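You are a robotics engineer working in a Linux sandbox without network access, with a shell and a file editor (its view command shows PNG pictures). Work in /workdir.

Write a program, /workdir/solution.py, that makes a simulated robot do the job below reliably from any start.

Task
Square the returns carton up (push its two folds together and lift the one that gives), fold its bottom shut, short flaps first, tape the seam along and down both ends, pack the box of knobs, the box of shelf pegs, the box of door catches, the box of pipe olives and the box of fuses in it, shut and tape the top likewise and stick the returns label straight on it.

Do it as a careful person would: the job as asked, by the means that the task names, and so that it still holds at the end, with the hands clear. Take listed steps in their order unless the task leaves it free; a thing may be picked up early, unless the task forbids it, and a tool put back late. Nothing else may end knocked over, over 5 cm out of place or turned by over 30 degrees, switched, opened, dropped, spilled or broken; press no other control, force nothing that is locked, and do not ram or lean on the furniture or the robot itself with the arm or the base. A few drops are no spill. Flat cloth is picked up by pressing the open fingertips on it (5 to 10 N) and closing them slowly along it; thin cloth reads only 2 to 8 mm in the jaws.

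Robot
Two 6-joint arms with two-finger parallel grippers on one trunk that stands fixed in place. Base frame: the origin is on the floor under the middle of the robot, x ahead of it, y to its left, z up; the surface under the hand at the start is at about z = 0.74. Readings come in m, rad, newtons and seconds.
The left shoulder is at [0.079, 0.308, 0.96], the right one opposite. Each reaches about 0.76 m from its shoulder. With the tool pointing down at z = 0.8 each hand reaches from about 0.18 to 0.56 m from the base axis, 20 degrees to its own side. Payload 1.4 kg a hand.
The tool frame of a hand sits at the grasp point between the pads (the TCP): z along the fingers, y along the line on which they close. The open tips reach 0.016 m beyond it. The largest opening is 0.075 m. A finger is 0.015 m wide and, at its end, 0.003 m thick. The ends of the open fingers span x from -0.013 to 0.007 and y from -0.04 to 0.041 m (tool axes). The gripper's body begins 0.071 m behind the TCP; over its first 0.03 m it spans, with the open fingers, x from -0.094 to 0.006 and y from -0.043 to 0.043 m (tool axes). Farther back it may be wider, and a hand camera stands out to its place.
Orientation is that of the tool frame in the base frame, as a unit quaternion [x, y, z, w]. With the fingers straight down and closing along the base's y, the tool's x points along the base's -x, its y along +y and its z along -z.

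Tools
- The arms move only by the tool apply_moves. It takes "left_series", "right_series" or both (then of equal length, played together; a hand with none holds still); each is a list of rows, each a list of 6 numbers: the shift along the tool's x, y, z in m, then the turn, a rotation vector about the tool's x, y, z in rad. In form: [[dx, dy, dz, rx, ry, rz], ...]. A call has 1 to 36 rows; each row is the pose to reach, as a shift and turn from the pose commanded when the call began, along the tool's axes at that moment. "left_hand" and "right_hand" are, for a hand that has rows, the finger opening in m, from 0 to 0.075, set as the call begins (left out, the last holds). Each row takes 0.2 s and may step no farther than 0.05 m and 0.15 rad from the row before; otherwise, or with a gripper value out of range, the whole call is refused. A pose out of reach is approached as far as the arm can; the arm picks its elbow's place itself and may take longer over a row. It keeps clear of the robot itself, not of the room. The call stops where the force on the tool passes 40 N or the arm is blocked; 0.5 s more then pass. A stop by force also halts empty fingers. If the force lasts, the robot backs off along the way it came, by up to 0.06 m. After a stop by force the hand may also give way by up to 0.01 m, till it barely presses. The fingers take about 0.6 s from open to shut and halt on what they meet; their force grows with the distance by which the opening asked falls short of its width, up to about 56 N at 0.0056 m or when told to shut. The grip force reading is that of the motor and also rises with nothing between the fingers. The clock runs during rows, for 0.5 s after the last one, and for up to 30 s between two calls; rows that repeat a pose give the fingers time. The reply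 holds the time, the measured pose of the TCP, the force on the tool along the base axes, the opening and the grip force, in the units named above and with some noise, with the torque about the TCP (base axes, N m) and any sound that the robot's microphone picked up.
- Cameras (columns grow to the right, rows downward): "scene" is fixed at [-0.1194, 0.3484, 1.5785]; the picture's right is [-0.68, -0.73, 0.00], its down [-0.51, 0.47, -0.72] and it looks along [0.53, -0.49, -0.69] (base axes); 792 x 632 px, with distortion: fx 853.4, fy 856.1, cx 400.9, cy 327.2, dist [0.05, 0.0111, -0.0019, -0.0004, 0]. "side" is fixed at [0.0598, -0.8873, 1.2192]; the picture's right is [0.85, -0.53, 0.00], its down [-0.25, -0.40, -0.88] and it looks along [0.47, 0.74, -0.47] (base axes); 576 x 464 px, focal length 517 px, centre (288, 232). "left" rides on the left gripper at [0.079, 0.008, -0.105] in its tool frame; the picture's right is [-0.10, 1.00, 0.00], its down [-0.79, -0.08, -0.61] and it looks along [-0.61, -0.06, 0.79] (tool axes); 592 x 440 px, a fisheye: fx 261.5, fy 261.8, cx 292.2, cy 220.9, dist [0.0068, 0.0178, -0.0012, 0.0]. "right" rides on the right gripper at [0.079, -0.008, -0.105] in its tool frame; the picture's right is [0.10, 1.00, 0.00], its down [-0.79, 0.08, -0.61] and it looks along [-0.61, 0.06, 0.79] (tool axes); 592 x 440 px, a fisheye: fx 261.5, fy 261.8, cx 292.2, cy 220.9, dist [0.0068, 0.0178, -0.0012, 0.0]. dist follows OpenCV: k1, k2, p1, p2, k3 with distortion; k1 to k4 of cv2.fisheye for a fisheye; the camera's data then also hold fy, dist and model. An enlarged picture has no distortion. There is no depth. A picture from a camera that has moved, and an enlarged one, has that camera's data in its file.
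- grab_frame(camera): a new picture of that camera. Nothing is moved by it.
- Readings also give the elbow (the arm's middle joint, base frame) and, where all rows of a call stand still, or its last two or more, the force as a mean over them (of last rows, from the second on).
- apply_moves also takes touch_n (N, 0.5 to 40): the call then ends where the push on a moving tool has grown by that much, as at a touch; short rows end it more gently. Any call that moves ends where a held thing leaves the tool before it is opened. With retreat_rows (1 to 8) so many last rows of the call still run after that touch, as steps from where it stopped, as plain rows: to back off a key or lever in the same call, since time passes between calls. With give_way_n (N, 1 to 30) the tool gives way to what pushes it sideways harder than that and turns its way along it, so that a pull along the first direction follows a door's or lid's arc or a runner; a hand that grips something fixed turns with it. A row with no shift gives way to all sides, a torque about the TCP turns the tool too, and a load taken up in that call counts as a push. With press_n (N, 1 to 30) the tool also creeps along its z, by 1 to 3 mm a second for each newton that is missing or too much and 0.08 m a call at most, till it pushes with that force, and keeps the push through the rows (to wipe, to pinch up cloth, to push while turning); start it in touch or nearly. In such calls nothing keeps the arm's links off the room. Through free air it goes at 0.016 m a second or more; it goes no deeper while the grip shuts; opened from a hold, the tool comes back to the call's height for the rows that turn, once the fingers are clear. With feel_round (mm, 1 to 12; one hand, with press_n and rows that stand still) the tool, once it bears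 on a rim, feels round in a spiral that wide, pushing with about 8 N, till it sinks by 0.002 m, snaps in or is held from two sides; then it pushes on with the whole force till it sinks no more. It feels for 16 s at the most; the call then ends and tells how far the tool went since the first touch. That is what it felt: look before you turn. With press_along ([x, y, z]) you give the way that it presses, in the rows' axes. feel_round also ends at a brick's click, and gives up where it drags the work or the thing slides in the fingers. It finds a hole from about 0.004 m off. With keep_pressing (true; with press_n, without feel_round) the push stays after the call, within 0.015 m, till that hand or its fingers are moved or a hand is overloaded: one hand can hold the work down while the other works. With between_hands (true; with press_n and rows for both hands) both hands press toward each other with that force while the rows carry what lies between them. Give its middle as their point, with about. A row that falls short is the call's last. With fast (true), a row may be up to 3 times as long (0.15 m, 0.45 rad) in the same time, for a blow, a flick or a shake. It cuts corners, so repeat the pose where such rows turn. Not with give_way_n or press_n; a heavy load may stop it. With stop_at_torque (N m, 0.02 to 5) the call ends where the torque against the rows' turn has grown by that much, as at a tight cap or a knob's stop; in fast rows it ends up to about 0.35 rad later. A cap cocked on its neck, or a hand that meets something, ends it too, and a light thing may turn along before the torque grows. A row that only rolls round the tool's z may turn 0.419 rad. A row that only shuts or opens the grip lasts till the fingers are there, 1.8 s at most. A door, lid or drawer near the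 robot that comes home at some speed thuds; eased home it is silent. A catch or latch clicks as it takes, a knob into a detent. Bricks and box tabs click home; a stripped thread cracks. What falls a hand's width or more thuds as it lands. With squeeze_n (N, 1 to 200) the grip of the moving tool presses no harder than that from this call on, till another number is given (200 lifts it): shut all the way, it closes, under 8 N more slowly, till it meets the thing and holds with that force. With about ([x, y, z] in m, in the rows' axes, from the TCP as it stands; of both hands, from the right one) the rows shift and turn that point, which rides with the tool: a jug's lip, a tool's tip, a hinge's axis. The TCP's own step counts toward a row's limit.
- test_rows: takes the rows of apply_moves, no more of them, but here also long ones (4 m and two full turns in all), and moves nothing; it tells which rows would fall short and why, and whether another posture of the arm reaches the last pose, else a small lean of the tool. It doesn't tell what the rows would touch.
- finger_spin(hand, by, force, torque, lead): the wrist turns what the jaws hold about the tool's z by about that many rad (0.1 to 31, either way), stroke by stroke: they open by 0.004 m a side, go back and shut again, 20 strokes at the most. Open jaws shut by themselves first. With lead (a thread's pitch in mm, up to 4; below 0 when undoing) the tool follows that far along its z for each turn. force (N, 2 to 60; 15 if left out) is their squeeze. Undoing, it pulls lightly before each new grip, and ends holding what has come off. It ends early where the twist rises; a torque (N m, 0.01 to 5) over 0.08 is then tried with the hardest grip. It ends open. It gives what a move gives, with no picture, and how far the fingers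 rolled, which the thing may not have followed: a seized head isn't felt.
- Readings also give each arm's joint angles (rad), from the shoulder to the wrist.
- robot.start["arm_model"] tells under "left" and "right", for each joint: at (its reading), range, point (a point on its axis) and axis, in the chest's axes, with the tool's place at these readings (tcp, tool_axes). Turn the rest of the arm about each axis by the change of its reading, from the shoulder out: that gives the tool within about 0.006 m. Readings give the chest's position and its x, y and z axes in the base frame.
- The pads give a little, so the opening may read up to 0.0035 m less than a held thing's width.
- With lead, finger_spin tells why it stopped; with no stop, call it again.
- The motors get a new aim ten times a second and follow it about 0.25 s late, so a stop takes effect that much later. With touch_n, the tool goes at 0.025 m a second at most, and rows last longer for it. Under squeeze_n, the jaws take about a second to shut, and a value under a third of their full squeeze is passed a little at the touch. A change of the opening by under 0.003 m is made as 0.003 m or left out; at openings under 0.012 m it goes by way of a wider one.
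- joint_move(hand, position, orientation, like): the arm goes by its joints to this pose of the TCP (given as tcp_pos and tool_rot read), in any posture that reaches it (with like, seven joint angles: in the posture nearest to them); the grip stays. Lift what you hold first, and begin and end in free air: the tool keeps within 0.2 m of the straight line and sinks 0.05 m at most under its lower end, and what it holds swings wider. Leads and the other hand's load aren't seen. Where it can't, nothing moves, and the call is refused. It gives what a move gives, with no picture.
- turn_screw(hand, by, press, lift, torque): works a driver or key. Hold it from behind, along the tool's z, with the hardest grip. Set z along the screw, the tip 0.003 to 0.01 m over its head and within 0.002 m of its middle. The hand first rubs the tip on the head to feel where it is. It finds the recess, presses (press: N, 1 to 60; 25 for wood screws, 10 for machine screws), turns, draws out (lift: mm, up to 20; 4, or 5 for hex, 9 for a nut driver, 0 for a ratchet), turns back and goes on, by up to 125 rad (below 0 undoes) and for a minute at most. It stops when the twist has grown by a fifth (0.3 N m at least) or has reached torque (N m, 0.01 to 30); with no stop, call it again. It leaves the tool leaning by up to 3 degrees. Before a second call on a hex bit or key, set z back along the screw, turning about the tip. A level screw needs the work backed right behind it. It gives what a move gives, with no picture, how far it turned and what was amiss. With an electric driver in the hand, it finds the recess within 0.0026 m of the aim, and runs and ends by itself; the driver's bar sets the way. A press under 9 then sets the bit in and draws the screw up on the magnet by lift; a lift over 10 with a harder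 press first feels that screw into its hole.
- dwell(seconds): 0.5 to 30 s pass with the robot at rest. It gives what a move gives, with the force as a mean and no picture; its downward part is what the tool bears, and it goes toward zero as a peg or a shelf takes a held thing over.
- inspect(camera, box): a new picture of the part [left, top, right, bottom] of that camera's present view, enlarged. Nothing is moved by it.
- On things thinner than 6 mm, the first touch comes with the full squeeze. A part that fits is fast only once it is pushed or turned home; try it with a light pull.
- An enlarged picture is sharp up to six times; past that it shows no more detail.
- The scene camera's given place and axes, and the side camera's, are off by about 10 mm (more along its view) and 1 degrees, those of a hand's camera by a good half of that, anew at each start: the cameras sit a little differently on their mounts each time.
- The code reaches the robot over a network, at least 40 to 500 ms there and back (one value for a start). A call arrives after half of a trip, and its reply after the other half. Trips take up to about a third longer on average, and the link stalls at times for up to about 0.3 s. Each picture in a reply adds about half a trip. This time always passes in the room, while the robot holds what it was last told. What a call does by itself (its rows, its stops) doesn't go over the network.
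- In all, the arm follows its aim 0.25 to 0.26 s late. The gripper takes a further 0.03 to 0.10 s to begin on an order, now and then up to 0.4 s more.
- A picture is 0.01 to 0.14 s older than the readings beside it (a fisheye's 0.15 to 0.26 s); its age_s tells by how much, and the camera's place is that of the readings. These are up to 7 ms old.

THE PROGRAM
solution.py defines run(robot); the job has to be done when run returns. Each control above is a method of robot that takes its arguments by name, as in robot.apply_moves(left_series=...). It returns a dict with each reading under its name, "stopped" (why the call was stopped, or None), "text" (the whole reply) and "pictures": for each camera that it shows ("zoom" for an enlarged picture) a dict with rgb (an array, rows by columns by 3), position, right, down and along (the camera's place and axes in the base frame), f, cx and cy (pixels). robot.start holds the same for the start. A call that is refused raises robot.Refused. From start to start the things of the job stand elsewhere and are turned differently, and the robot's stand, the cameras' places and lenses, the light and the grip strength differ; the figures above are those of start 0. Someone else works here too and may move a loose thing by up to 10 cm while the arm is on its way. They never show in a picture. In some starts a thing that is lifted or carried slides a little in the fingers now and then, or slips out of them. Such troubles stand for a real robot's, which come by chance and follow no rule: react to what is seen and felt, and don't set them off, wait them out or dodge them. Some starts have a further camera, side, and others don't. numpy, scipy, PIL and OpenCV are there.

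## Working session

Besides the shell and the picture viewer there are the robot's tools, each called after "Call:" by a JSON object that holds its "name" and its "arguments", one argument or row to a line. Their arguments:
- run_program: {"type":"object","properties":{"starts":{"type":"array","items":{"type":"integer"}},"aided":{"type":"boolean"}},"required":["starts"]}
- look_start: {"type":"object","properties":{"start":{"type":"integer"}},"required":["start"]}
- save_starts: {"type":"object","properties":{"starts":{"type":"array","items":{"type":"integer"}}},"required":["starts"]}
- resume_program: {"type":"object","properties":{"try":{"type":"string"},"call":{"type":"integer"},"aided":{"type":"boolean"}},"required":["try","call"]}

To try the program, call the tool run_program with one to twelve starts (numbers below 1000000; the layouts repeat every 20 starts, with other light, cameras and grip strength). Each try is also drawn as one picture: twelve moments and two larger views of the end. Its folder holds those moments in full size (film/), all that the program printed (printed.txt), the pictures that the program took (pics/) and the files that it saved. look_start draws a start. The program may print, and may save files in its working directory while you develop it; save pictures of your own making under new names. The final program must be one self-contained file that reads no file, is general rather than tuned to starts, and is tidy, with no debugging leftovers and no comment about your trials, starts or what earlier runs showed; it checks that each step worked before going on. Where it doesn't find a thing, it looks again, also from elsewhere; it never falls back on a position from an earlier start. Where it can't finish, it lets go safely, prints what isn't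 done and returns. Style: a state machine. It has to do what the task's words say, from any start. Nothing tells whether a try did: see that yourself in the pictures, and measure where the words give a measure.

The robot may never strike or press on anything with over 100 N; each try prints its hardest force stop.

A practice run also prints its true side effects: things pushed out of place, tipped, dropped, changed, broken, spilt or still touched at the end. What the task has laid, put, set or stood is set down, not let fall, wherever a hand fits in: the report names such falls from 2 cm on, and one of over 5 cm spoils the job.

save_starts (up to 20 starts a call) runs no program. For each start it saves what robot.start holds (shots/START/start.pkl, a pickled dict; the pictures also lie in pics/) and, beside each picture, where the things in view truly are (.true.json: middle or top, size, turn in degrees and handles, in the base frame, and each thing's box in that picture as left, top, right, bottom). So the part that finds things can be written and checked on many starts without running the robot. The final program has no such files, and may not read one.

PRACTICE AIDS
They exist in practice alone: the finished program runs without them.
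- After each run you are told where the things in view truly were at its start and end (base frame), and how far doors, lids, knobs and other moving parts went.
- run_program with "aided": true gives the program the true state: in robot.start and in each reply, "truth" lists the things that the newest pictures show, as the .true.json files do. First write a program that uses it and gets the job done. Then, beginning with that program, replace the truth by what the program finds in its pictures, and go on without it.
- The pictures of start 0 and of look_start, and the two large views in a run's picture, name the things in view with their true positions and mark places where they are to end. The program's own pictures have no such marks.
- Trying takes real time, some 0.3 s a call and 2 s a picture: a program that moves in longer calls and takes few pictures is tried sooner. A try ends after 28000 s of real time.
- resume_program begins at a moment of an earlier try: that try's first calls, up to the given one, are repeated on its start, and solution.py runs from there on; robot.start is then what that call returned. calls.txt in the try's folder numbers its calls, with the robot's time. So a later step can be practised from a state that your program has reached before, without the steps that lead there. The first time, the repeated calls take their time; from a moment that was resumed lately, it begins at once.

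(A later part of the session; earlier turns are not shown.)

```bash
cd /workdir && wc -l src/*.py && cat mk.sh allmock.sh tr.sh
```

```text
   281 src/a_geom.py
   112 src/b_room.py
   263 src/c_motion.py
   220 src/d_things.py
   244 src/e_sight.py
   171 src/f_eyes.py
   251 src/g_bench.py
   127 src/h_survey.py
   198 src/i_boxes.py
   433 src/j_carton.py
   243 src/k_tape.py
   100 src/l_label.py
   118 src/m_job.py
    79 src/z_dev.py
  2840 total
#!/bin/bash
# mk.sh ['python lines to append']  -> solution.py = library + dev helpers + settings
cd /workdir; cat src/*.py > solution.py; printf '%s\n' "$@" >> solution.py; python3 -m py_compile solution.py
#!/bin/bash
cd /workdir; export OMP_NUM_THREADS=1 OPENBLAS_NUM_THREADS=1
(python3 mock.py $(seq 0 9) > tmp/s_a.txt 2>&1 & python3 mock.py $(seq 10 19) > tmp/s_b.txt 2>&1; wait); cat tmp/s_a.txt tmp/s_b.txt | grep -v "^Not done" | cut -c1-200
#!/bin/bash
# tr.sh [run] [tail lines] : dev trace of a run
d=$(ls -dt /workdir/runs/${1}* | head -1); tail -n ${2:-40} $d/trace.txt | cut -c1-${3:-210}
```

```bash
cd /workdir && cat src/k_tape.py
```

```text
# ----------------------------------------------------------------------------
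# Taping. The right hand draws the gun over the carton from its +x end to its -x end, the handle leading,
# while the left hand holds the flaps and the carton down.
# ----------------------------------------------------------------------------
END = LENGTH / 2 + BOARD
DOWN_THE_END = 0.052


def handle_grip(place, lean, side):
    """The tool in the gun's frame, leaning toward the roller; its camera is on the roller's side, or (-1) not."""
    return pose(vec(place, HANDLE[1], -0.002), axes(vec(np.sin(lean), 0, -np.cos(lean)), x=times(side, X)))


WORKING_GRIP = handle_grip(-0.19, rad(22), 1)


def gun_at(carton, x, z, tilt):
    """The gun with its roller at a place in the plane of the seam, its handle raised by some angle (degrees)."""
    ahead = vec(np.cos(rad(tilt)), 0, -np.sin(rad(tilt)))
    side = vec(np.sin(rad(tilt)), 0, np.cos(rad(tilt)))
    return carton.T @ pose(vec(x, 0, z), columns(ahead, side, np.cross(ahead, side)))


def gun_way(first, last):
    """Places and tilts of the gun: up the first end, along the top and down the other end, for the cut."""
    x = vec(END + ROLLER, END + ROLLER, 0.075, 0, ROLLER - END, -END - ROLLER, -END - ROLLER)
    z = vec(LID - DOWN_THE_END, LID, LID + ROLLER, LID + ROLLER, LID + ROLLER, LID - DOWN_THE_END, LID - DOWN_THE_END)
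    return x, z, vec(first, first, first - 20, (first + last) / 2 - 10, last + 10, last, 60)


class Taping(Folding):
    def rate_handle(self, guns, grips):
        """How well the right hand can come down on the lying gun."""
        return self.rate("right", chained(hovering(guns @ grips, 0.07), guns @ grips), 0.06, ("table", GUN), touched=self.room["table"])

    def shift_gun(self, places, worth):
        """Takes the lying gun, in whatever grip serves, to the best of some places."""
        lean, side = choices(rad([-22, -10, 0, 10, 22]), (1, -1))
        grips = handle_grip(-0.195, lean, side)
        picks = self.rate_handle(self.things[GUN].T, grips)
        score = np.array([np.minimum(pick, self.rate_handle(places[:, None], grip)) for pick, grip in zip(picks, grips)])
        score = np.where(score > 0.003, np.minimum(score, 0.015) + worth + 1, -1)
        i, j = np.unravel_index(best(score.ravel(), "shift the gun"), score.shape)
        note("  gun to", origin(places[j]).round(3), deg(yaw_of(axis(places[j], 0))).round(), deg(lean[i]), side[i])  # DEV
        self.pick("right", GUN, grips[i, 0], 0.06)
        self.put("right", places[j], 0.06)

    def gun_places(self, reach, turns):
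        """Free places for the gun round the one where it was found, and how far they are from that."""
        line = np.linspace(-reach, reach, 11)
        dx, dy, turn = choices(line, line, turns)
        middle = self.gun_home @ pose(GUN_MIDDLE)
        places = (shifted(middle, vec(dx, dy, 0)) @ pose(R=rot(Z, turn)) @ pose(-GUN_MIDDLE))[:, 0]
        zone = [block(self.site, LENGTH + 0.3, WIDTH + 0.15, 0.3)] if reach > 0.03 else []
        free = self.free_places(self.things[GUN], places, 0.015, [GUN], zone)
        return places[free], (np.hypot(dx, dy) + 0.08 * np.abs(turn))[free, 0]

    def resting_places(self):
        """Places where the gun can be taken and laid down in the working grip."""
        places, far = self.gun_places(0.12, rad(np.arange(0, 101, 10)))
        room = self.rate_handle(places[:, None], WORKING_GRIP)
        return places[room > 0.008], (np.minimum(room, 0.018) - 0.1 * far)[room > 0.008]

    def take_gun(self):
        if self.rate_handle(self.things[GUN].T, WORKING_GRIP)[0] < 0.005:
            self.shift_gun(*self.resting_places())
        self.pick("right", GUN, WORKING_GRIP, 0.06)

    def lay_gun(self):
        places, worth = self.resting_places()
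        self.put("right", places[best(worth + 1, "lay the gun down")], 0.06)

    def stow_gun(self):
        """Puts the gun back as it was found."""
        for _ in range(3):
            distance, angle = gap(self.things[GUN].T @ pose(GUN_MIDDLE), self.gun_home @ pose(GUN_MIDDLE))
            if distance < 0.02 and angle < rad(12):
                return
            places, far = self.gun_places(0.012, rad([-8, -4, 0, 4, 8]))
            self.shift_gun(places, -0.3 * far)
        raise Trouble("the gun isn't back in its place")

    def plan_taping(self, carton):
        """The gun's tilts at the two ends, and the left hand's holds across the seam and beside it."""
        shut, right, left = carton.folded(range(4), SHUT), self.arms["right"], self.arms["left"]
        balls = Gun().balls()
        held = np.column_stack([at(inv(WORKING_GRIP), balls[:, :3]), balls[:, 3]])
        first, last = choices((95, 100, 105, 110), (15, 20, 25, 30, 35))
        poses = gun_at(carton, *(np.broadcast_to(v, (len(first), 1, 7))[:, 0] for v in gun_way(first, last))) @ WORKING_GRIP
        room = self.rate("right", poses, 0.02, ["carton", GUN], touched=shut.blocks(), held=held)
        k = int(np.argmax(np.minimum(room, 0.012) - 0.0002 * (np.abs(first - 105) + np.abs(last - 25))[:, 0]))
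        middles, radii = right.linkage.balls(right.linkage.inverse(poses[k])[0], 0.02, held)

        def hold(poses, width, force, stages, cost, **exempt):
            other = middles[stages].reshape(-1, 3), np.tile(radii, len(middles[stages]))
            wrench = np.append(-force * Z, NOWHERE)
            room = np.minimum(self.rate("left", chained(raised(poses, 0.07), poses), width, ["carton", GUN], other=other, **exempt),
                              self.rate("left", poses, width, list(self.room), wrench=wrench))
            lead = gap(left.linkage.forward(left.bearing(poses[:, 0], wrench)[1]), poses[:, 0])[0]
            room = np.minimum(room, 0.5 * (0.105 - lead))
            i = int(np.argmax(np.minimum(room, 0.015) - 0.05 * lead - cost[:, 0]))
            return room[i], inv(carton.T) @ poses[i, 0]

        x, lean, tip, turn, face = choices((-0.01, -0.03, -0.05, -0.07), rad(np.arange(0, 46, 5)), rad([-8, 0, 8]), rad([-15, 0, 15]), (0, math.pi))
        across = hold(carton.T @ tip_at(vec(x, 0, LID), rot(X, tip) @ aimed(turn, lean, face)), OPEN, 18, slice(3),
                      0.05 * np.abs(x + 0.03) + 0.02 * np.abs(tip) + 0.015 * np.abs(turn), gripped=shut.blocks())
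        x, y, yaw, lean, roll = choices((-0.05, -0.025, 0, 0.025), (0.066, -0.066), rad(np.arange(-160, 21, 20)),
                                        rad(np.arange(10, 51, 10)), rad(np.arange(-180, 180, 30)))
        beside = hold(tip_at(at(carton.T, vec(x, y, LID)), aimed(yaw, lean, roll)), 0, 14, slice(2, None),
                      0.05 * np.abs(x + 0.025), touched=shut.blocks())
        note("  taping", first[k], last[k], room[k].round(3), across[0].round(3), origin(across[1]).round(3), axis(across[1], 2).round(2), beside[0].round(3), origin(beside[1]).round(3), axis(beside[1], 2).round(2))  # DEV
        return min(room[k], across[0], beside[0]), (first[k, 0], last[k, 0]), across[1], beside[1]

    def hold_flaps(self, hold):
        """Presses both long flaps down with the open left hand, then narrows it to the seam."""
        self.travel({"left": raised(self.carton.T @ hold, 0.085)}, {"left": OPEN}, margin=0.015)
        self.confirm_carton(["left"])
        T = self.carton.T @ hold
        self.move({"left": raised(T, 0.07)})
        self.settle("left")
        self.move({"left": Path(raised(T, vec(0.045, 0.02, 0)), times(vec(2, 10, 18), -Z))}, speed=0.06)
        self.move({"left": Path(T, -15 * Z)}, grip={"left": 0.03}, hold=3)
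        self.eyes.expect(self.carton.folded(range(4), SHUT), carton_doubt(0.005, 0.04, 0.03))
        if self.off_course("left")[2] > 0.015:
            raise Trouble("the flaps haven't gone down")

    def gauge_gun(self):
        """Looks at the gun in the hand, for where its roller is."""
        name, grip, width = self.holding["right"]
        tool = self.arms["right"].now
        gun = HeldGun(tool, grip)
        views = self.views(corners(gun.bounds()))
        for view in views:
            view.screen = view.screen[:-len(self.arms["right"].held)]
        fit = self.eyes.refine(gun, views, vec(0.003, 0.001, 0.003, 0.01, 0.05, 0.01), self.screens(), starts=(30, 4, 1))
        self.show("gauge", views, fit)  # DEV
        note("  roller in hand off by", (1000 * at(inv(gun.T), origin(fit.thing.T))).round(1))  # DEV
        if fit.share > 0.4:
            self.holding["right"] = name, inv(fit.thing.T) @ tool, width

    def tape(self):
        """One strip: up the first end, along the seam, down the other end, and the cut."""
        if "right" not in self.holding:
            self.watch()
            self.centre()
            self.take_gun()
        score, (first, last), across, beside = self.plan_taping(self.carton)
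        best(np.array([score + 0.004]), "tape the carton where it stands")
        arm = self.arms["right"]

        def roller():
            p = at(inv(self.carton.T) @ arm.now @ inv(self.holding["right"][1]), NOWHERE)
            note("    roller", (1000 * p).round(), self.heard)  # DEV
            return p

        def draw(x, z, tilt, push=NOWHERE, speed=0.04, **options):
            grip = self.holding["right"][1]
            poses = gun_at(self.carton, np.atleast_1d(x), z, np.asarray(tilt, float)) @ grip
            self.move({"right": Path(poses, along(self.carton.T, push), origin(inv(grip)))}, speed, 0.45, **options)
            self.check_hold("right")

        xs, zs, tilts = gun_way(first, last)
        self.approach("right", gun_at(self.carton, xs[:3] + vec(0.035, 0, 0), zs[:3], tilts[:3]) @ WORKING_GRIP, margin=0.018)
        self.hold_flaps(across)
        self.gauge_gun()
        self.watch()
        draw(xs[0] + 0.012, zs[0], first)
        self.settle("right")
        draw(xs[0] - 0.006, zs[0], first)
        x, self.heard = roller()[0], []
        draw(x, zs[0], first, -5 * X, speed=0.08, hold=1)
        draw(x, LID - 0.012, first, -5 * X, hold=1)
        roller()  # DEV
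        draw(x, roller()[2], first, speed=0.08)
        draw(vec(x + 0.004, x, END - 0.012), vec(LID, LID + 0.026, LID + 0.022), first - vec(0, 5, 10), speed=0.06)
        self.settle("right")
        draw(END - 0.012, zs[2] - 0.006, first - 10)
        z = roller()[2]
        draw(END - 0.012, z, first - 10, vec(-1, 0, -8), speed=0.08, hold=1)
        draw(xs[2], z, tilts[2], vec(-2, 0, -8))
        roller()  # DEV
        self.shift_hold(beside)
        draw(xs[3:5], z, tilts[3:5], vec(-2, 0, -7), speed=0.05, hold=1)
        draw(roller()[0], z, tilts[4], speed=0.08)
        self.eyes.loosen(carton_doubt(0.003, 0.02))
        self.watch(["left"])
        draw(vec(-END, xs[5] - 0.012, xs[5] - 0.01), vec(z + 0.008, z, LID - 0.012), last, speed=0.06)
        self.settle("right")
        draw(xs[5] + 0.006, LID - 0.012, last)
        x = roller()[0]
        draw(x, LID - 0.012, last, 5 * X, speed=0.08, hold=1)
        draw(x, zs[5], last, 5 * X, hold=1)
        roller()  # DEV
        self.cut(lambda tilt, force: draw(roller()[0], zs[5], tilt, force * X, speed=0.05))
        draw(vec(x, x - 0.03, x - 0.035), vec(zs[5], zs[5], LID + 0.04), 55, speed=0.08)
        self.lift_left()
        self.stand_back(["left"])
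        self.lay_gun()

    def lift_left(self):
        T = self.arms["left"].now
        self.move({"left": chained(T, raised(T, 0.055))}, speed=0.12)

    def shift_hold(self, beside):
        """Takes the left hand off the seam and presses the carton down beside it."""
        self.lift_left()
        self.travel({"left": raised(self.carton.T @ beside, 0.035)}, {"left": 0}, margin=0.012)
        self.eyes.loosen(carton_doubt(0.003, 0.02, flaps=dict.fromkeys(LONG, 0.06)))
        self.watch(["left"])
        T = self.carton.T @ beside
        self.move({"left": Path(chained(raised(T, 0.02), T, T), times(vec(0, 0, 14), -Z))}, speed=0.08)

    def cut(self, tilt_to):
        """Tilts the gun against the end till its blade is heard to part the tape."""
        self.heard = []
        for tilt, force in ((45, 4), (56, 5), (66, 6), (75, 6)):
            tilt_to(tilt, force)
            if "snap" in self.heard:
                return

    def taped_shares(self):
        """How much of the seam, and of its way down each end, shows tape."""
        carton, shares = self.carton, []
        down = LID - np.arange(0.006, 0.036, 0.003)
        for part, hand, normal in ((vec(np.arange(0.006 - END, END - 0.005, 0.004), 0, LID), "right", Z),
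                                   (vec(END, 0, down), "right", X), (vec(-END, 0, down), "left", -X)):
            P = at(carton.T, part[:, None] + times(vec(-0.012, 0.012, -0.05, 0.05), Y) + 0.002 * normal)
            self.face(hand, P.mean((0, 1)), along(carton.T, normal), 0.7)
            tones, seen = self.eyes.take(hand).sample(P, carton.blocks())
            strength = norm(tones[..., 1:])
            more = strength[:, :2].mean(1) - np.median(strength[:, 2:][seen[:, 2:]]) if seen[:, 2:].any() else 0
            shares.append(np.mean((more > 0.18)[seen[:, :2].all(1)]) if seen[:, :2].all(1).any() else 0.0)
            note("  tape", "".join("?" if not s else str(int(np.clip(10 * m, 0, 9))) for m, s in zip(more + 0 * strength[:, 0], seen[:, :2].all(1))))  # DEV
        return shares

    def check_tape(self):
        self.eyes.loosen(carton_doubt(0.006, 0.05, flaps=dict.fromkeys(LONG, 0.04)))
        self.watch()
        seam, *ends = self.taped_shares()
        note("  taped", np.round([seam, *ends], 2))  # DEV
        return seam > 0.9 and min(ends) > 0.6 and self.least(LONG) > 80
```

```bash
cd /workdir && cat src/a_geom.py src/b_room.py
```

```text
"""Makes up the returns carton, packs it, tapes it shut and labels it.

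The job is a state machine (class Job, at the end). Each state looks, acts and checks its result.
"""
import enum
import math
import pickle, re, os, glob, time  # DEV

import cv2
import numpy as np
from scipy import ndimage
from scipy.spatial.transform import Rotation


class Trouble(Exception):
    """A step did not work."""


def note(*a):  # DEV
    with open("trace.txt", "a") as f:  # DEV
        print(*a, file=f)  # DEV


# ----------------------------------------------------------------------------
# Geometry. A pose is a 4x4 matrix in the base frame. Most functions also take arrays of their arguments.
# ----------------------------------------------------------------------------
X, Y, Z = np.eye(3)
NOWHERE = np.zeros(3)
rad = np.radians
deg = np.degrees


def vec(*a):
    return np.stack(np.broadcast_arrays(*a), -1).astype(float)


def times(s, v):
    """Vectors v scaled by numbers s."""
    return np.asarray(s, float)[..., None] * v


def norm(v):
    return np.linalg.norm(v, axis=-1)


def unit(v):
    return times(1 / (norm(v) + 1e-12), v)


def dot(a, b):
    return np.sum(np.multiply(a, b), -1)


def wrap(a, period=2 * math.pi):
    return (a + period / 2) % period - period / 2


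def heading(yaw):
    return vec(np.cos(yaw), np.sin(yaw), 0)


def yaw_of(v):
    return np.arctan2(v[..., 1], v[..., 0])


def choices(*options):
    """Every combination of some lists of numbers, as one column for each list."""
    return [column.reshape(-1, 1) for column in np.meshgrid(*options, indexing="ij")]


def rot(axis, angle=1.0):
    """The rotation matrix of the rotation vector axis * angle."""
    v = times(angle, np.asarray(axis, float))
    return Rotation.from_rotvec(v.reshape(-1, 3)).as_matrix().reshape(*v.shape, 3)


def rotvec(R):
    return Rotation.from_matrix(R.reshape(-1, 3, 3)).as_rotvec().reshape(R.shape[:-1])


def columns(*vectors):
    return np.stack(np.broadcast_arrays(*vectors), -1)


def pose(p=NOWHERE, R=np.eye(3)):
    p = np.asarray(p, float)
    T = np.zeros(np.broadcast_shapes(p.shape[:-1], R.shape[:-2]) + (4, 4))
    T[..., :3, :3], T[..., :3, 3], T[..., 3, 3] = R, p, 1
    return T


def origin(T):
    return T[..., :3, 3]


def axis(T, i):
    return T[..., :3, i]


def along(T, v):
    """Directions given in the frame T, in T's parent frame."""
    return (T[..., :3, :3] @ np.asarray(v, float)[..., None])[..., 0]


def at(T, p):
    """Points given in the frame T, in T's parent frame."""
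    return along(T, p) + origin(T)


def inv(T):
    R = np.swapaxes(T[..., :3, :3], -1, -2)
    return pose(-along(R, origin(T)), R)


def lying(x, y, z, yaw):
    return pose(vec(x, y, z), rot(Z, yaw))


def level(T, z):
    """A pose set level at some height, with the heading of its x."""
    return lying(*origin(T)[:2], z, yaw_of(axis(T, 0)))


def shifted(T, d):
    return pose(origin(T) + d, T[..., :3, :3])


def raised(T, height):
    return shifted(T, times(height, Z))


def backed(T, by):
    """A tool drawn back along its fingers."""
    return shifted(T, -times(by, axis(T, 2)))


def nudged(T, by):
    """A pose shifted by three numbers and turned about its origin by three more, all along the base's axes."""
    return pose(origin(T) + by[:3], rot(by[3:6]) @ T[..., :3, :3])


def between(A, B, s):
    turn = rotvec((inv(A) @ B)[..., :3, :3])
    return pose(origin(A) + times(s, origin(B) - origin(A)), A[..., :3, :3] @ rot(turn, s))


def gap(A, B):
    """Distance and angle between poses."""
    c = (np.sum(A[..., :3, :3] * B[..., :3, :3], (-1, -2)) - 1) / 2
    return norm(origin(A) - origin(B)), np.arccos(np.clip(c, -1, 1))


def chained(*poses):
    """Poses and rows of poses, as one row. With columns of choices, one row for each choice."""
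    poses = [T if T.ndim > 2 else T[None] for T in poses]
    lead = np.broadcast_shapes(*(T.shape[:-3] for T in poses))
    return np.concatenate([np.broadcast_to(T, lead + T.shape[-3:]) for T in poses], -3)


def axes(z, x=None, y=None):
    """Tool axes with the fingers along z and x (or y) as near as can be to the one given."""
    z = unit(z)
    y = unit(np.cross(z, np.cross(y, z) if x is None else x))
    return columns(np.cross(y, z), y, z)


def aimed(yaw, lean, roll=0.0):
    """Tool axes that point down, lean out toward yaw and are rolled about the fingers."""
    return rot(Z, yaw) @ rot(Y, math.pi - lean) @ rot(Z, roll)


# ----------------------------------------------------------------------------
# The arms' kinematics. Joints: yaw, shoulder, elbow, wrist pitch, wrist yaw, roll,
# counted alike for both arms.
# ----------------------------------------------------------------------------
HANDS = ("left", "right")
OTHER = {"left": "right", "right": "left"}
SHOULDER = {"left": vec(0.06, 0.3, 0.96), "right": vec(0.06, -0.3, 0.96)}
SHOULDER_OUT, UPPER_ARM, FOREARM, FOREARM_BEND, WRIST_LINK = 0.02, 0.264, 0.2522, 0.2401, 0.074
WRIST_TO_TCP = vec(0.044, 0, 0.1663)
JOINT_LOW = vec(-2.58, -1.535, 0.34, -1.535, -1.42, -2.059)
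JOINT_HIGH = vec(2.58, 2.059, 3.054, 1.535, 1.42, 2.059)
STIFFNESS = vec(80, 80, 80, 10, 10, 10)
FRICTION_LAG = vec(4, 10, 10, 7, 7, 5) / 1000
OPEN = 0.075
TIP = vec(0, 0, 0.016)
HAND_CAMERA = pose((0.079, 0, -0.105), axes(vec(-0.61, 0, 0.79), x=Y))

HAND_BALLS = np.array([(-0.044, 0, -0.166, 0.036), (-0.044, 0, -0.128, 0.034), (-0.044, 0, -0.092, 0.036),
                       (0.085, 0, -0.115, 0.022), (0.05, 0, -0.11, 0.011), (0.02, 0, -0.105, 0.011)]
                      + [(x, y, -0.083, 0.02) for x in (-0.076, -0.012) for y in (-0.026, 0.026)])
FINGER_BALLS = np.repeat([(-0.052, 0.01, -0.056, 0.018), (-0.032, 0.008, -0.036, 0.014), (-0.01, 0.01, -0.052, 0.016),
                          (-0.008, 0.007, -0.026, 0.012), (-0.006, 0.004, -0.006, 0.009), (-0.003, 0.002, 0.009, 0.007)],
                         2, axis=0)
UPPER, FORE, BODY, CAMERA, FINGERS, TIPS = (slice(*s) for s in ((0, 6), (6, 11), (13, 23), (16, 19), (23, 35), (29, 35)))
NO_BALLS = np.zeros((0, 4))


class Linkage:
    """Where an arm truly is for its joints' readings. Its errors are those of its stand (a shift and a tilt),
    of its six readings, and of its camera's mount (a shift and a turn along the tool's axes)."""

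    def __init__(self, hand, errors=np.zeros(17)):
        self.base = pose(SHOULDER[hand] + errors[:3], rot((*errors[3:5], 0)))
        self.offset, self.mount = errors[5:11], errors[11:]

    def chain(self, Q):
        """A point on each joint's axis, the axes, and the tool's pose."""
        q = np.moveaxis(Q + self.offset, -1, 0)
        B = self.base[:3, :3]
        out, across, up = heading(q[0]) @ B.T, heading(q[0] + math.pi / 2) @ B.T, B[:, 2]

        def link(angle):
            return times(np.sin(angle), out) + times(np.cos(angle), up)

        pitch = q[1] + q[2] + q[3]
        shoulder = origin(self.base) + SHOULDER_OUT * out
        elbow = shoulder + UPPER_ARM * link(q[1])
        wrist = elbow + FOREARM * link(q[1] + q[2] - FOREARM_BEND)
        ahead, under = link(pitch), link(pitch + math.pi / 2)
        centre = wrist + WRIST_LINK * ahead
        z = times(np.cos(q[4]), ahead) - times(np.sin(q[4]), across)
        side = np.cross(z, under)
        x = times(np.cos(q[5]), under) + times(np.sin(q[5]), side)
        R = columns(x, np.cross(z, x), z)
        points = np.stack(np.broadcast_arrays(origin(self.base), shoulder, elbow, wrist, centre, centre), -2)
        turns = np.stack(np.broadcast_arrays(up, across, across, across, under, z), -2)
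        return points, turns, pose(centre + R @ WRIST_TO_TCP, R)

    def forward(self, Q):
        return self.chain(Q)[2]

    def torques(self, Q, wrench):
        """The joints' torques for a force and a torque at the TCP."""
        points, turns, T = self.chain(Q)
        force, torque = wrench[..., None, :3], wrench[..., None, 3:]
        return dot(turns, torque + np.cross(origin(T)[..., None, :] - points, force))

    def inverse(self, T):
        """Elbow-up readings for a tool pose, and how far (rad) they stay from their limits."""
        T = inv(self.base) @ T
        cx, cy, cz = np.moveaxis(at(T, -WRIST_TO_TCP), -1, 0)
        yaw = np.arctan2(cy, cx)
        out = times(np.cos(yaw), T[..., 0, :3]) + times(np.sin(yaw), T[..., 1, :3])
        across = times(np.cos(yaw), T[..., 1, :3]) - times(np.sin(yaw), T[..., 0, :3])
        pitch = (np.arctan2(out[..., 2], T[..., 2, 2]) + 0.5) % (2 * math.pi) - 0.5
        r = np.hypot(cx, cy) - SHOULDER_OUT - WRIST_LINK * np.sin(pitch)
        h = cz - WRIST_LINK * np.cos(pitch)
        cos_bend = (r * r + h * h - UPPER_ARM ** 2 - FOREARM ** 2) / (2 * UPPER_ARM * FOREARM)
        bend = np.arccos(np.clip(cos_bend, -1, 1))
        upper = np.arctan2(r, h) - np.arctan2(FOREARM * np.sin(bend), UPPER_ARM + FOREARM * np.cos(bend))
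        Q = vec(yaw, upper, bend + FOREARM_BEND, pitch - upper - bend - FOREARM_BEND,
                np.arcsin(np.clip(-across[..., 2], -1, 1)), np.arctan2(across[..., 0], across[..., 1])) - self.offset
        spare = np.minimum(Q - JOINT_LOW, JOINT_HIGH - Q)
        spare[..., 2] = np.minimum(spare[..., 2], 4 * (0.995 - cos_bend))
        return Q, spare.min(-1)

    def camera(self, Q, mounted=HAND_CAMERA):
        return self.forward(Q) @ nudged(mounted, self.mount)

    def balls(self, Q, width, held=NO_BALLS):
        """Middles and radii of the balls that stand for the arm and for what it holds."""
        points, turns, T = self.chain(Q)
        shoulder, elbow, wrist, centre = np.moveaxis(points[..., 1:5, :], -2, 0)
        under = turns[..., 4, :]
        fingers = FINGER_BALLS + (0, width / 2, 0, 0)
        fingers[1::2, 1] *= -1
        tool = np.vstack([HAND_BALLS, fingers, held])
        arm = [shoulder + (elbow - shoulder) * s for s in np.linspace(0, 1, 6)]
        arm += [elbow + (wrist - elbow) * s for s in np.linspace(0.2, 1, 5)]
        arm += [centre - 0.062 * under, (wrist + centre) / 2 - 0.03 * under]
        middles = [np.stack(arm, -2), origin(T)[..., None, :] + tool[:, :3] @ np.swapaxes(T[..., :3, :3], -1, -2)]
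        return np.concatenate(middles, -2), np.concatenate([[0.042] * 6, [0.038] * 5, [0.036] * 2, tool[:, 3]])


AS_READ = {hand: Linkage(hand) for hand in HANDS}


def tip_at(p, R):
    """The tool's pose with its fingertips at p."""
    return pose(p - R @ TIP, R)


# ----------------------------------------------------------------------------
# Keeping clear. The arms are chains of balls, the things in the room are blocks.
# ----------------------------------------------------------------------------
TABLE = 0.74


def block(T, *size):
    """A block round the origin of T."""
    return T, vec(*size) / 2


def corners(blocks):
    signs = np.hstack(choices(*[(-1, 1)] * 3))
    return np.concatenate([at(T, signs * half) for T, half in blocks])


def spread(blocks):
    """Twenty-five points across the middle of each block."""
    return np.concatenate([at(T, np.hstack(choices(*[np.linspace(-1, 1, 5)] * 2, [0])) * half) for T, half in blocks])


FIXTURES = {"robot": [block(pose((0.03, 0, 0.6)), 0.265, 0.92, 0.6), block(pose((-0.05, 0, 1.2)), 0.1, 0.1, 1)],
            "table": [block(pose((0.7, 0, TABLE - 0.1)), 1.2, 3, 0.2)]}


def off_blocks(P, blocks):
    """Distance from points to the nearest of some blocks, below zero inside."""
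    flat = P.reshape(-1, 3).T
    least = np.full(flat.shape[1], 1.0)
    for T, half in blocks:
        d = np.abs(T[:3, :3].T @ (flat - T[:3, 3:])) - half[:, None]
        out = np.maximum(d, 0)
        least = np.minimum(least, np.sqrt((out * out).sum(0)) + np.minimum(d.max(0), 0))
    return least.reshape(P.shape[:-1])


def off_balls(P, radii, middles, sizes):
    """For each posture, the least gap between two sets of balls."""
    square = dot(P, P)[..., None] + dot(middles, middles)[..., None, :] - 2 * P @ np.swapaxes(middles, -1, -2)
    return (np.sqrt(np.maximum(square, 0)) - radii[:, None] - sizes).min((-1, -2))


def gaps_of(balls, solid, touched=(), gripped=(), other=None):
    """The least gap of an arm in each posture, to itself, to blocks and to other balls. The fingertips and
    what they hold may meet the blocks that are touched, the whole fingers those that are gripped."""
    P, radii = balls
    first = FORE.start - 3
    least = off_balls(P[..., BODY.start:, :], radii[BODY.start:], P[..., :4, :], radii[:4])
    for blocks, last in ((solid, None), (touched, TIPS.start), (gripped, FINGERS.start)):
        if len(blocks):
            least = np.minimum(least, (off_blocks(P[..., first:last, :], blocks) - radii[first:last]).min(-1))
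    if len(radii) > FINGERS.stop:
        held, arm = slice(FINGERS.stop, None), slice(FORE.stop)
        least = np.minimum(least, off_balls(P[..., held, :], radii[held], P[..., arm, :], radii[arm]))
    if other is not None:
        least = np.minimum(least, off_balls(P, radii, *other))
    return least


def joint_line(a, b, step=0.04):
    return np.linspace(a, b, 2 + int(np.abs(b - a).max() / step))


def joint_distance(a, b):
    return norm((a - b) * (1, 1, 0.8, 0.5, 0.4, 0.25))


def route(start, goal, gaps, margin):
    """Postures along a way through joint space that keeps the margin, but for near its two ends; or None."""
    ends = np.array([start, goal])
    at_ends = np.minimum(gaps(ends) - 0.002, margin)
    rng = np.random.default_rng(0)

    def free(a, b):
        Q = joint_line(a, b)
        need = np.minimum(margin, (at_ends + 0.06 * joint_distance(Q[:, None], ends)).min(1))
        return bool((gaps(Q) >= need).all())

    def branch(tree, i):
        return [] if i < 0 else branch(tree, tree[1][i]) + [tree[0][i]]

    def shortened(way):
        for _ in range(40):
            if len(way) < 3:
                break
            i, j = np.sort(rng.choice(len(way) - 1, 2, replace=False))
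            a, b = (way[k] + (way[k + 1] - way[k]) * rng.choice([0, rng.random(), 1]) for k in (i, j))
            if free(a, b):
                way = way[:i + 1] + [a, b] + way[j + 1:]
                way = [q for k, q in enumerate(way) if k == 0 or joint_distance(q, way[k - 1]) > 1e-9]
        return np.concatenate([[start]] + [joint_line(a, b)[1:] for a, b in zip(way, way[1:])])

    if free(start, goal):
        return joint_line(start, goal)
    trees = [([start], [-1]), ([goal], [-1])]
    for turn in range(900):
        grown, other = trees[turn % 2], trees[1 - turn % 2]
        wish = ends[rng.integers(2)] + rng.normal(size=6) * rng.choice([0.15, 0.4, 0.9])
        wish = np.clip(wish, JOINT_LOW + 0.08, JOINT_HIGH - 0.08)
        i = int(np.argmin(joint_distance(np.array(grown[0]), wish)))
        new = grown[0][i] + (wish - grown[0][i]) * min(1.0, 0.4 / joint_distance(wish, grown[0][i]))
        if not free(grown[0][i], new):
            continue
        grown[0].append(new)
        grown[1].append(i)
        j = int(np.argmin(joint_distance(np.array(other[0]), new)))
        if free(new, other[0][j]):
            way = branch(grown, len(grown[0]) - 1) + branch(other, j)[::-1]
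            return shortened(way if turn % 2 == 0 else way[::-1])
    return None
```

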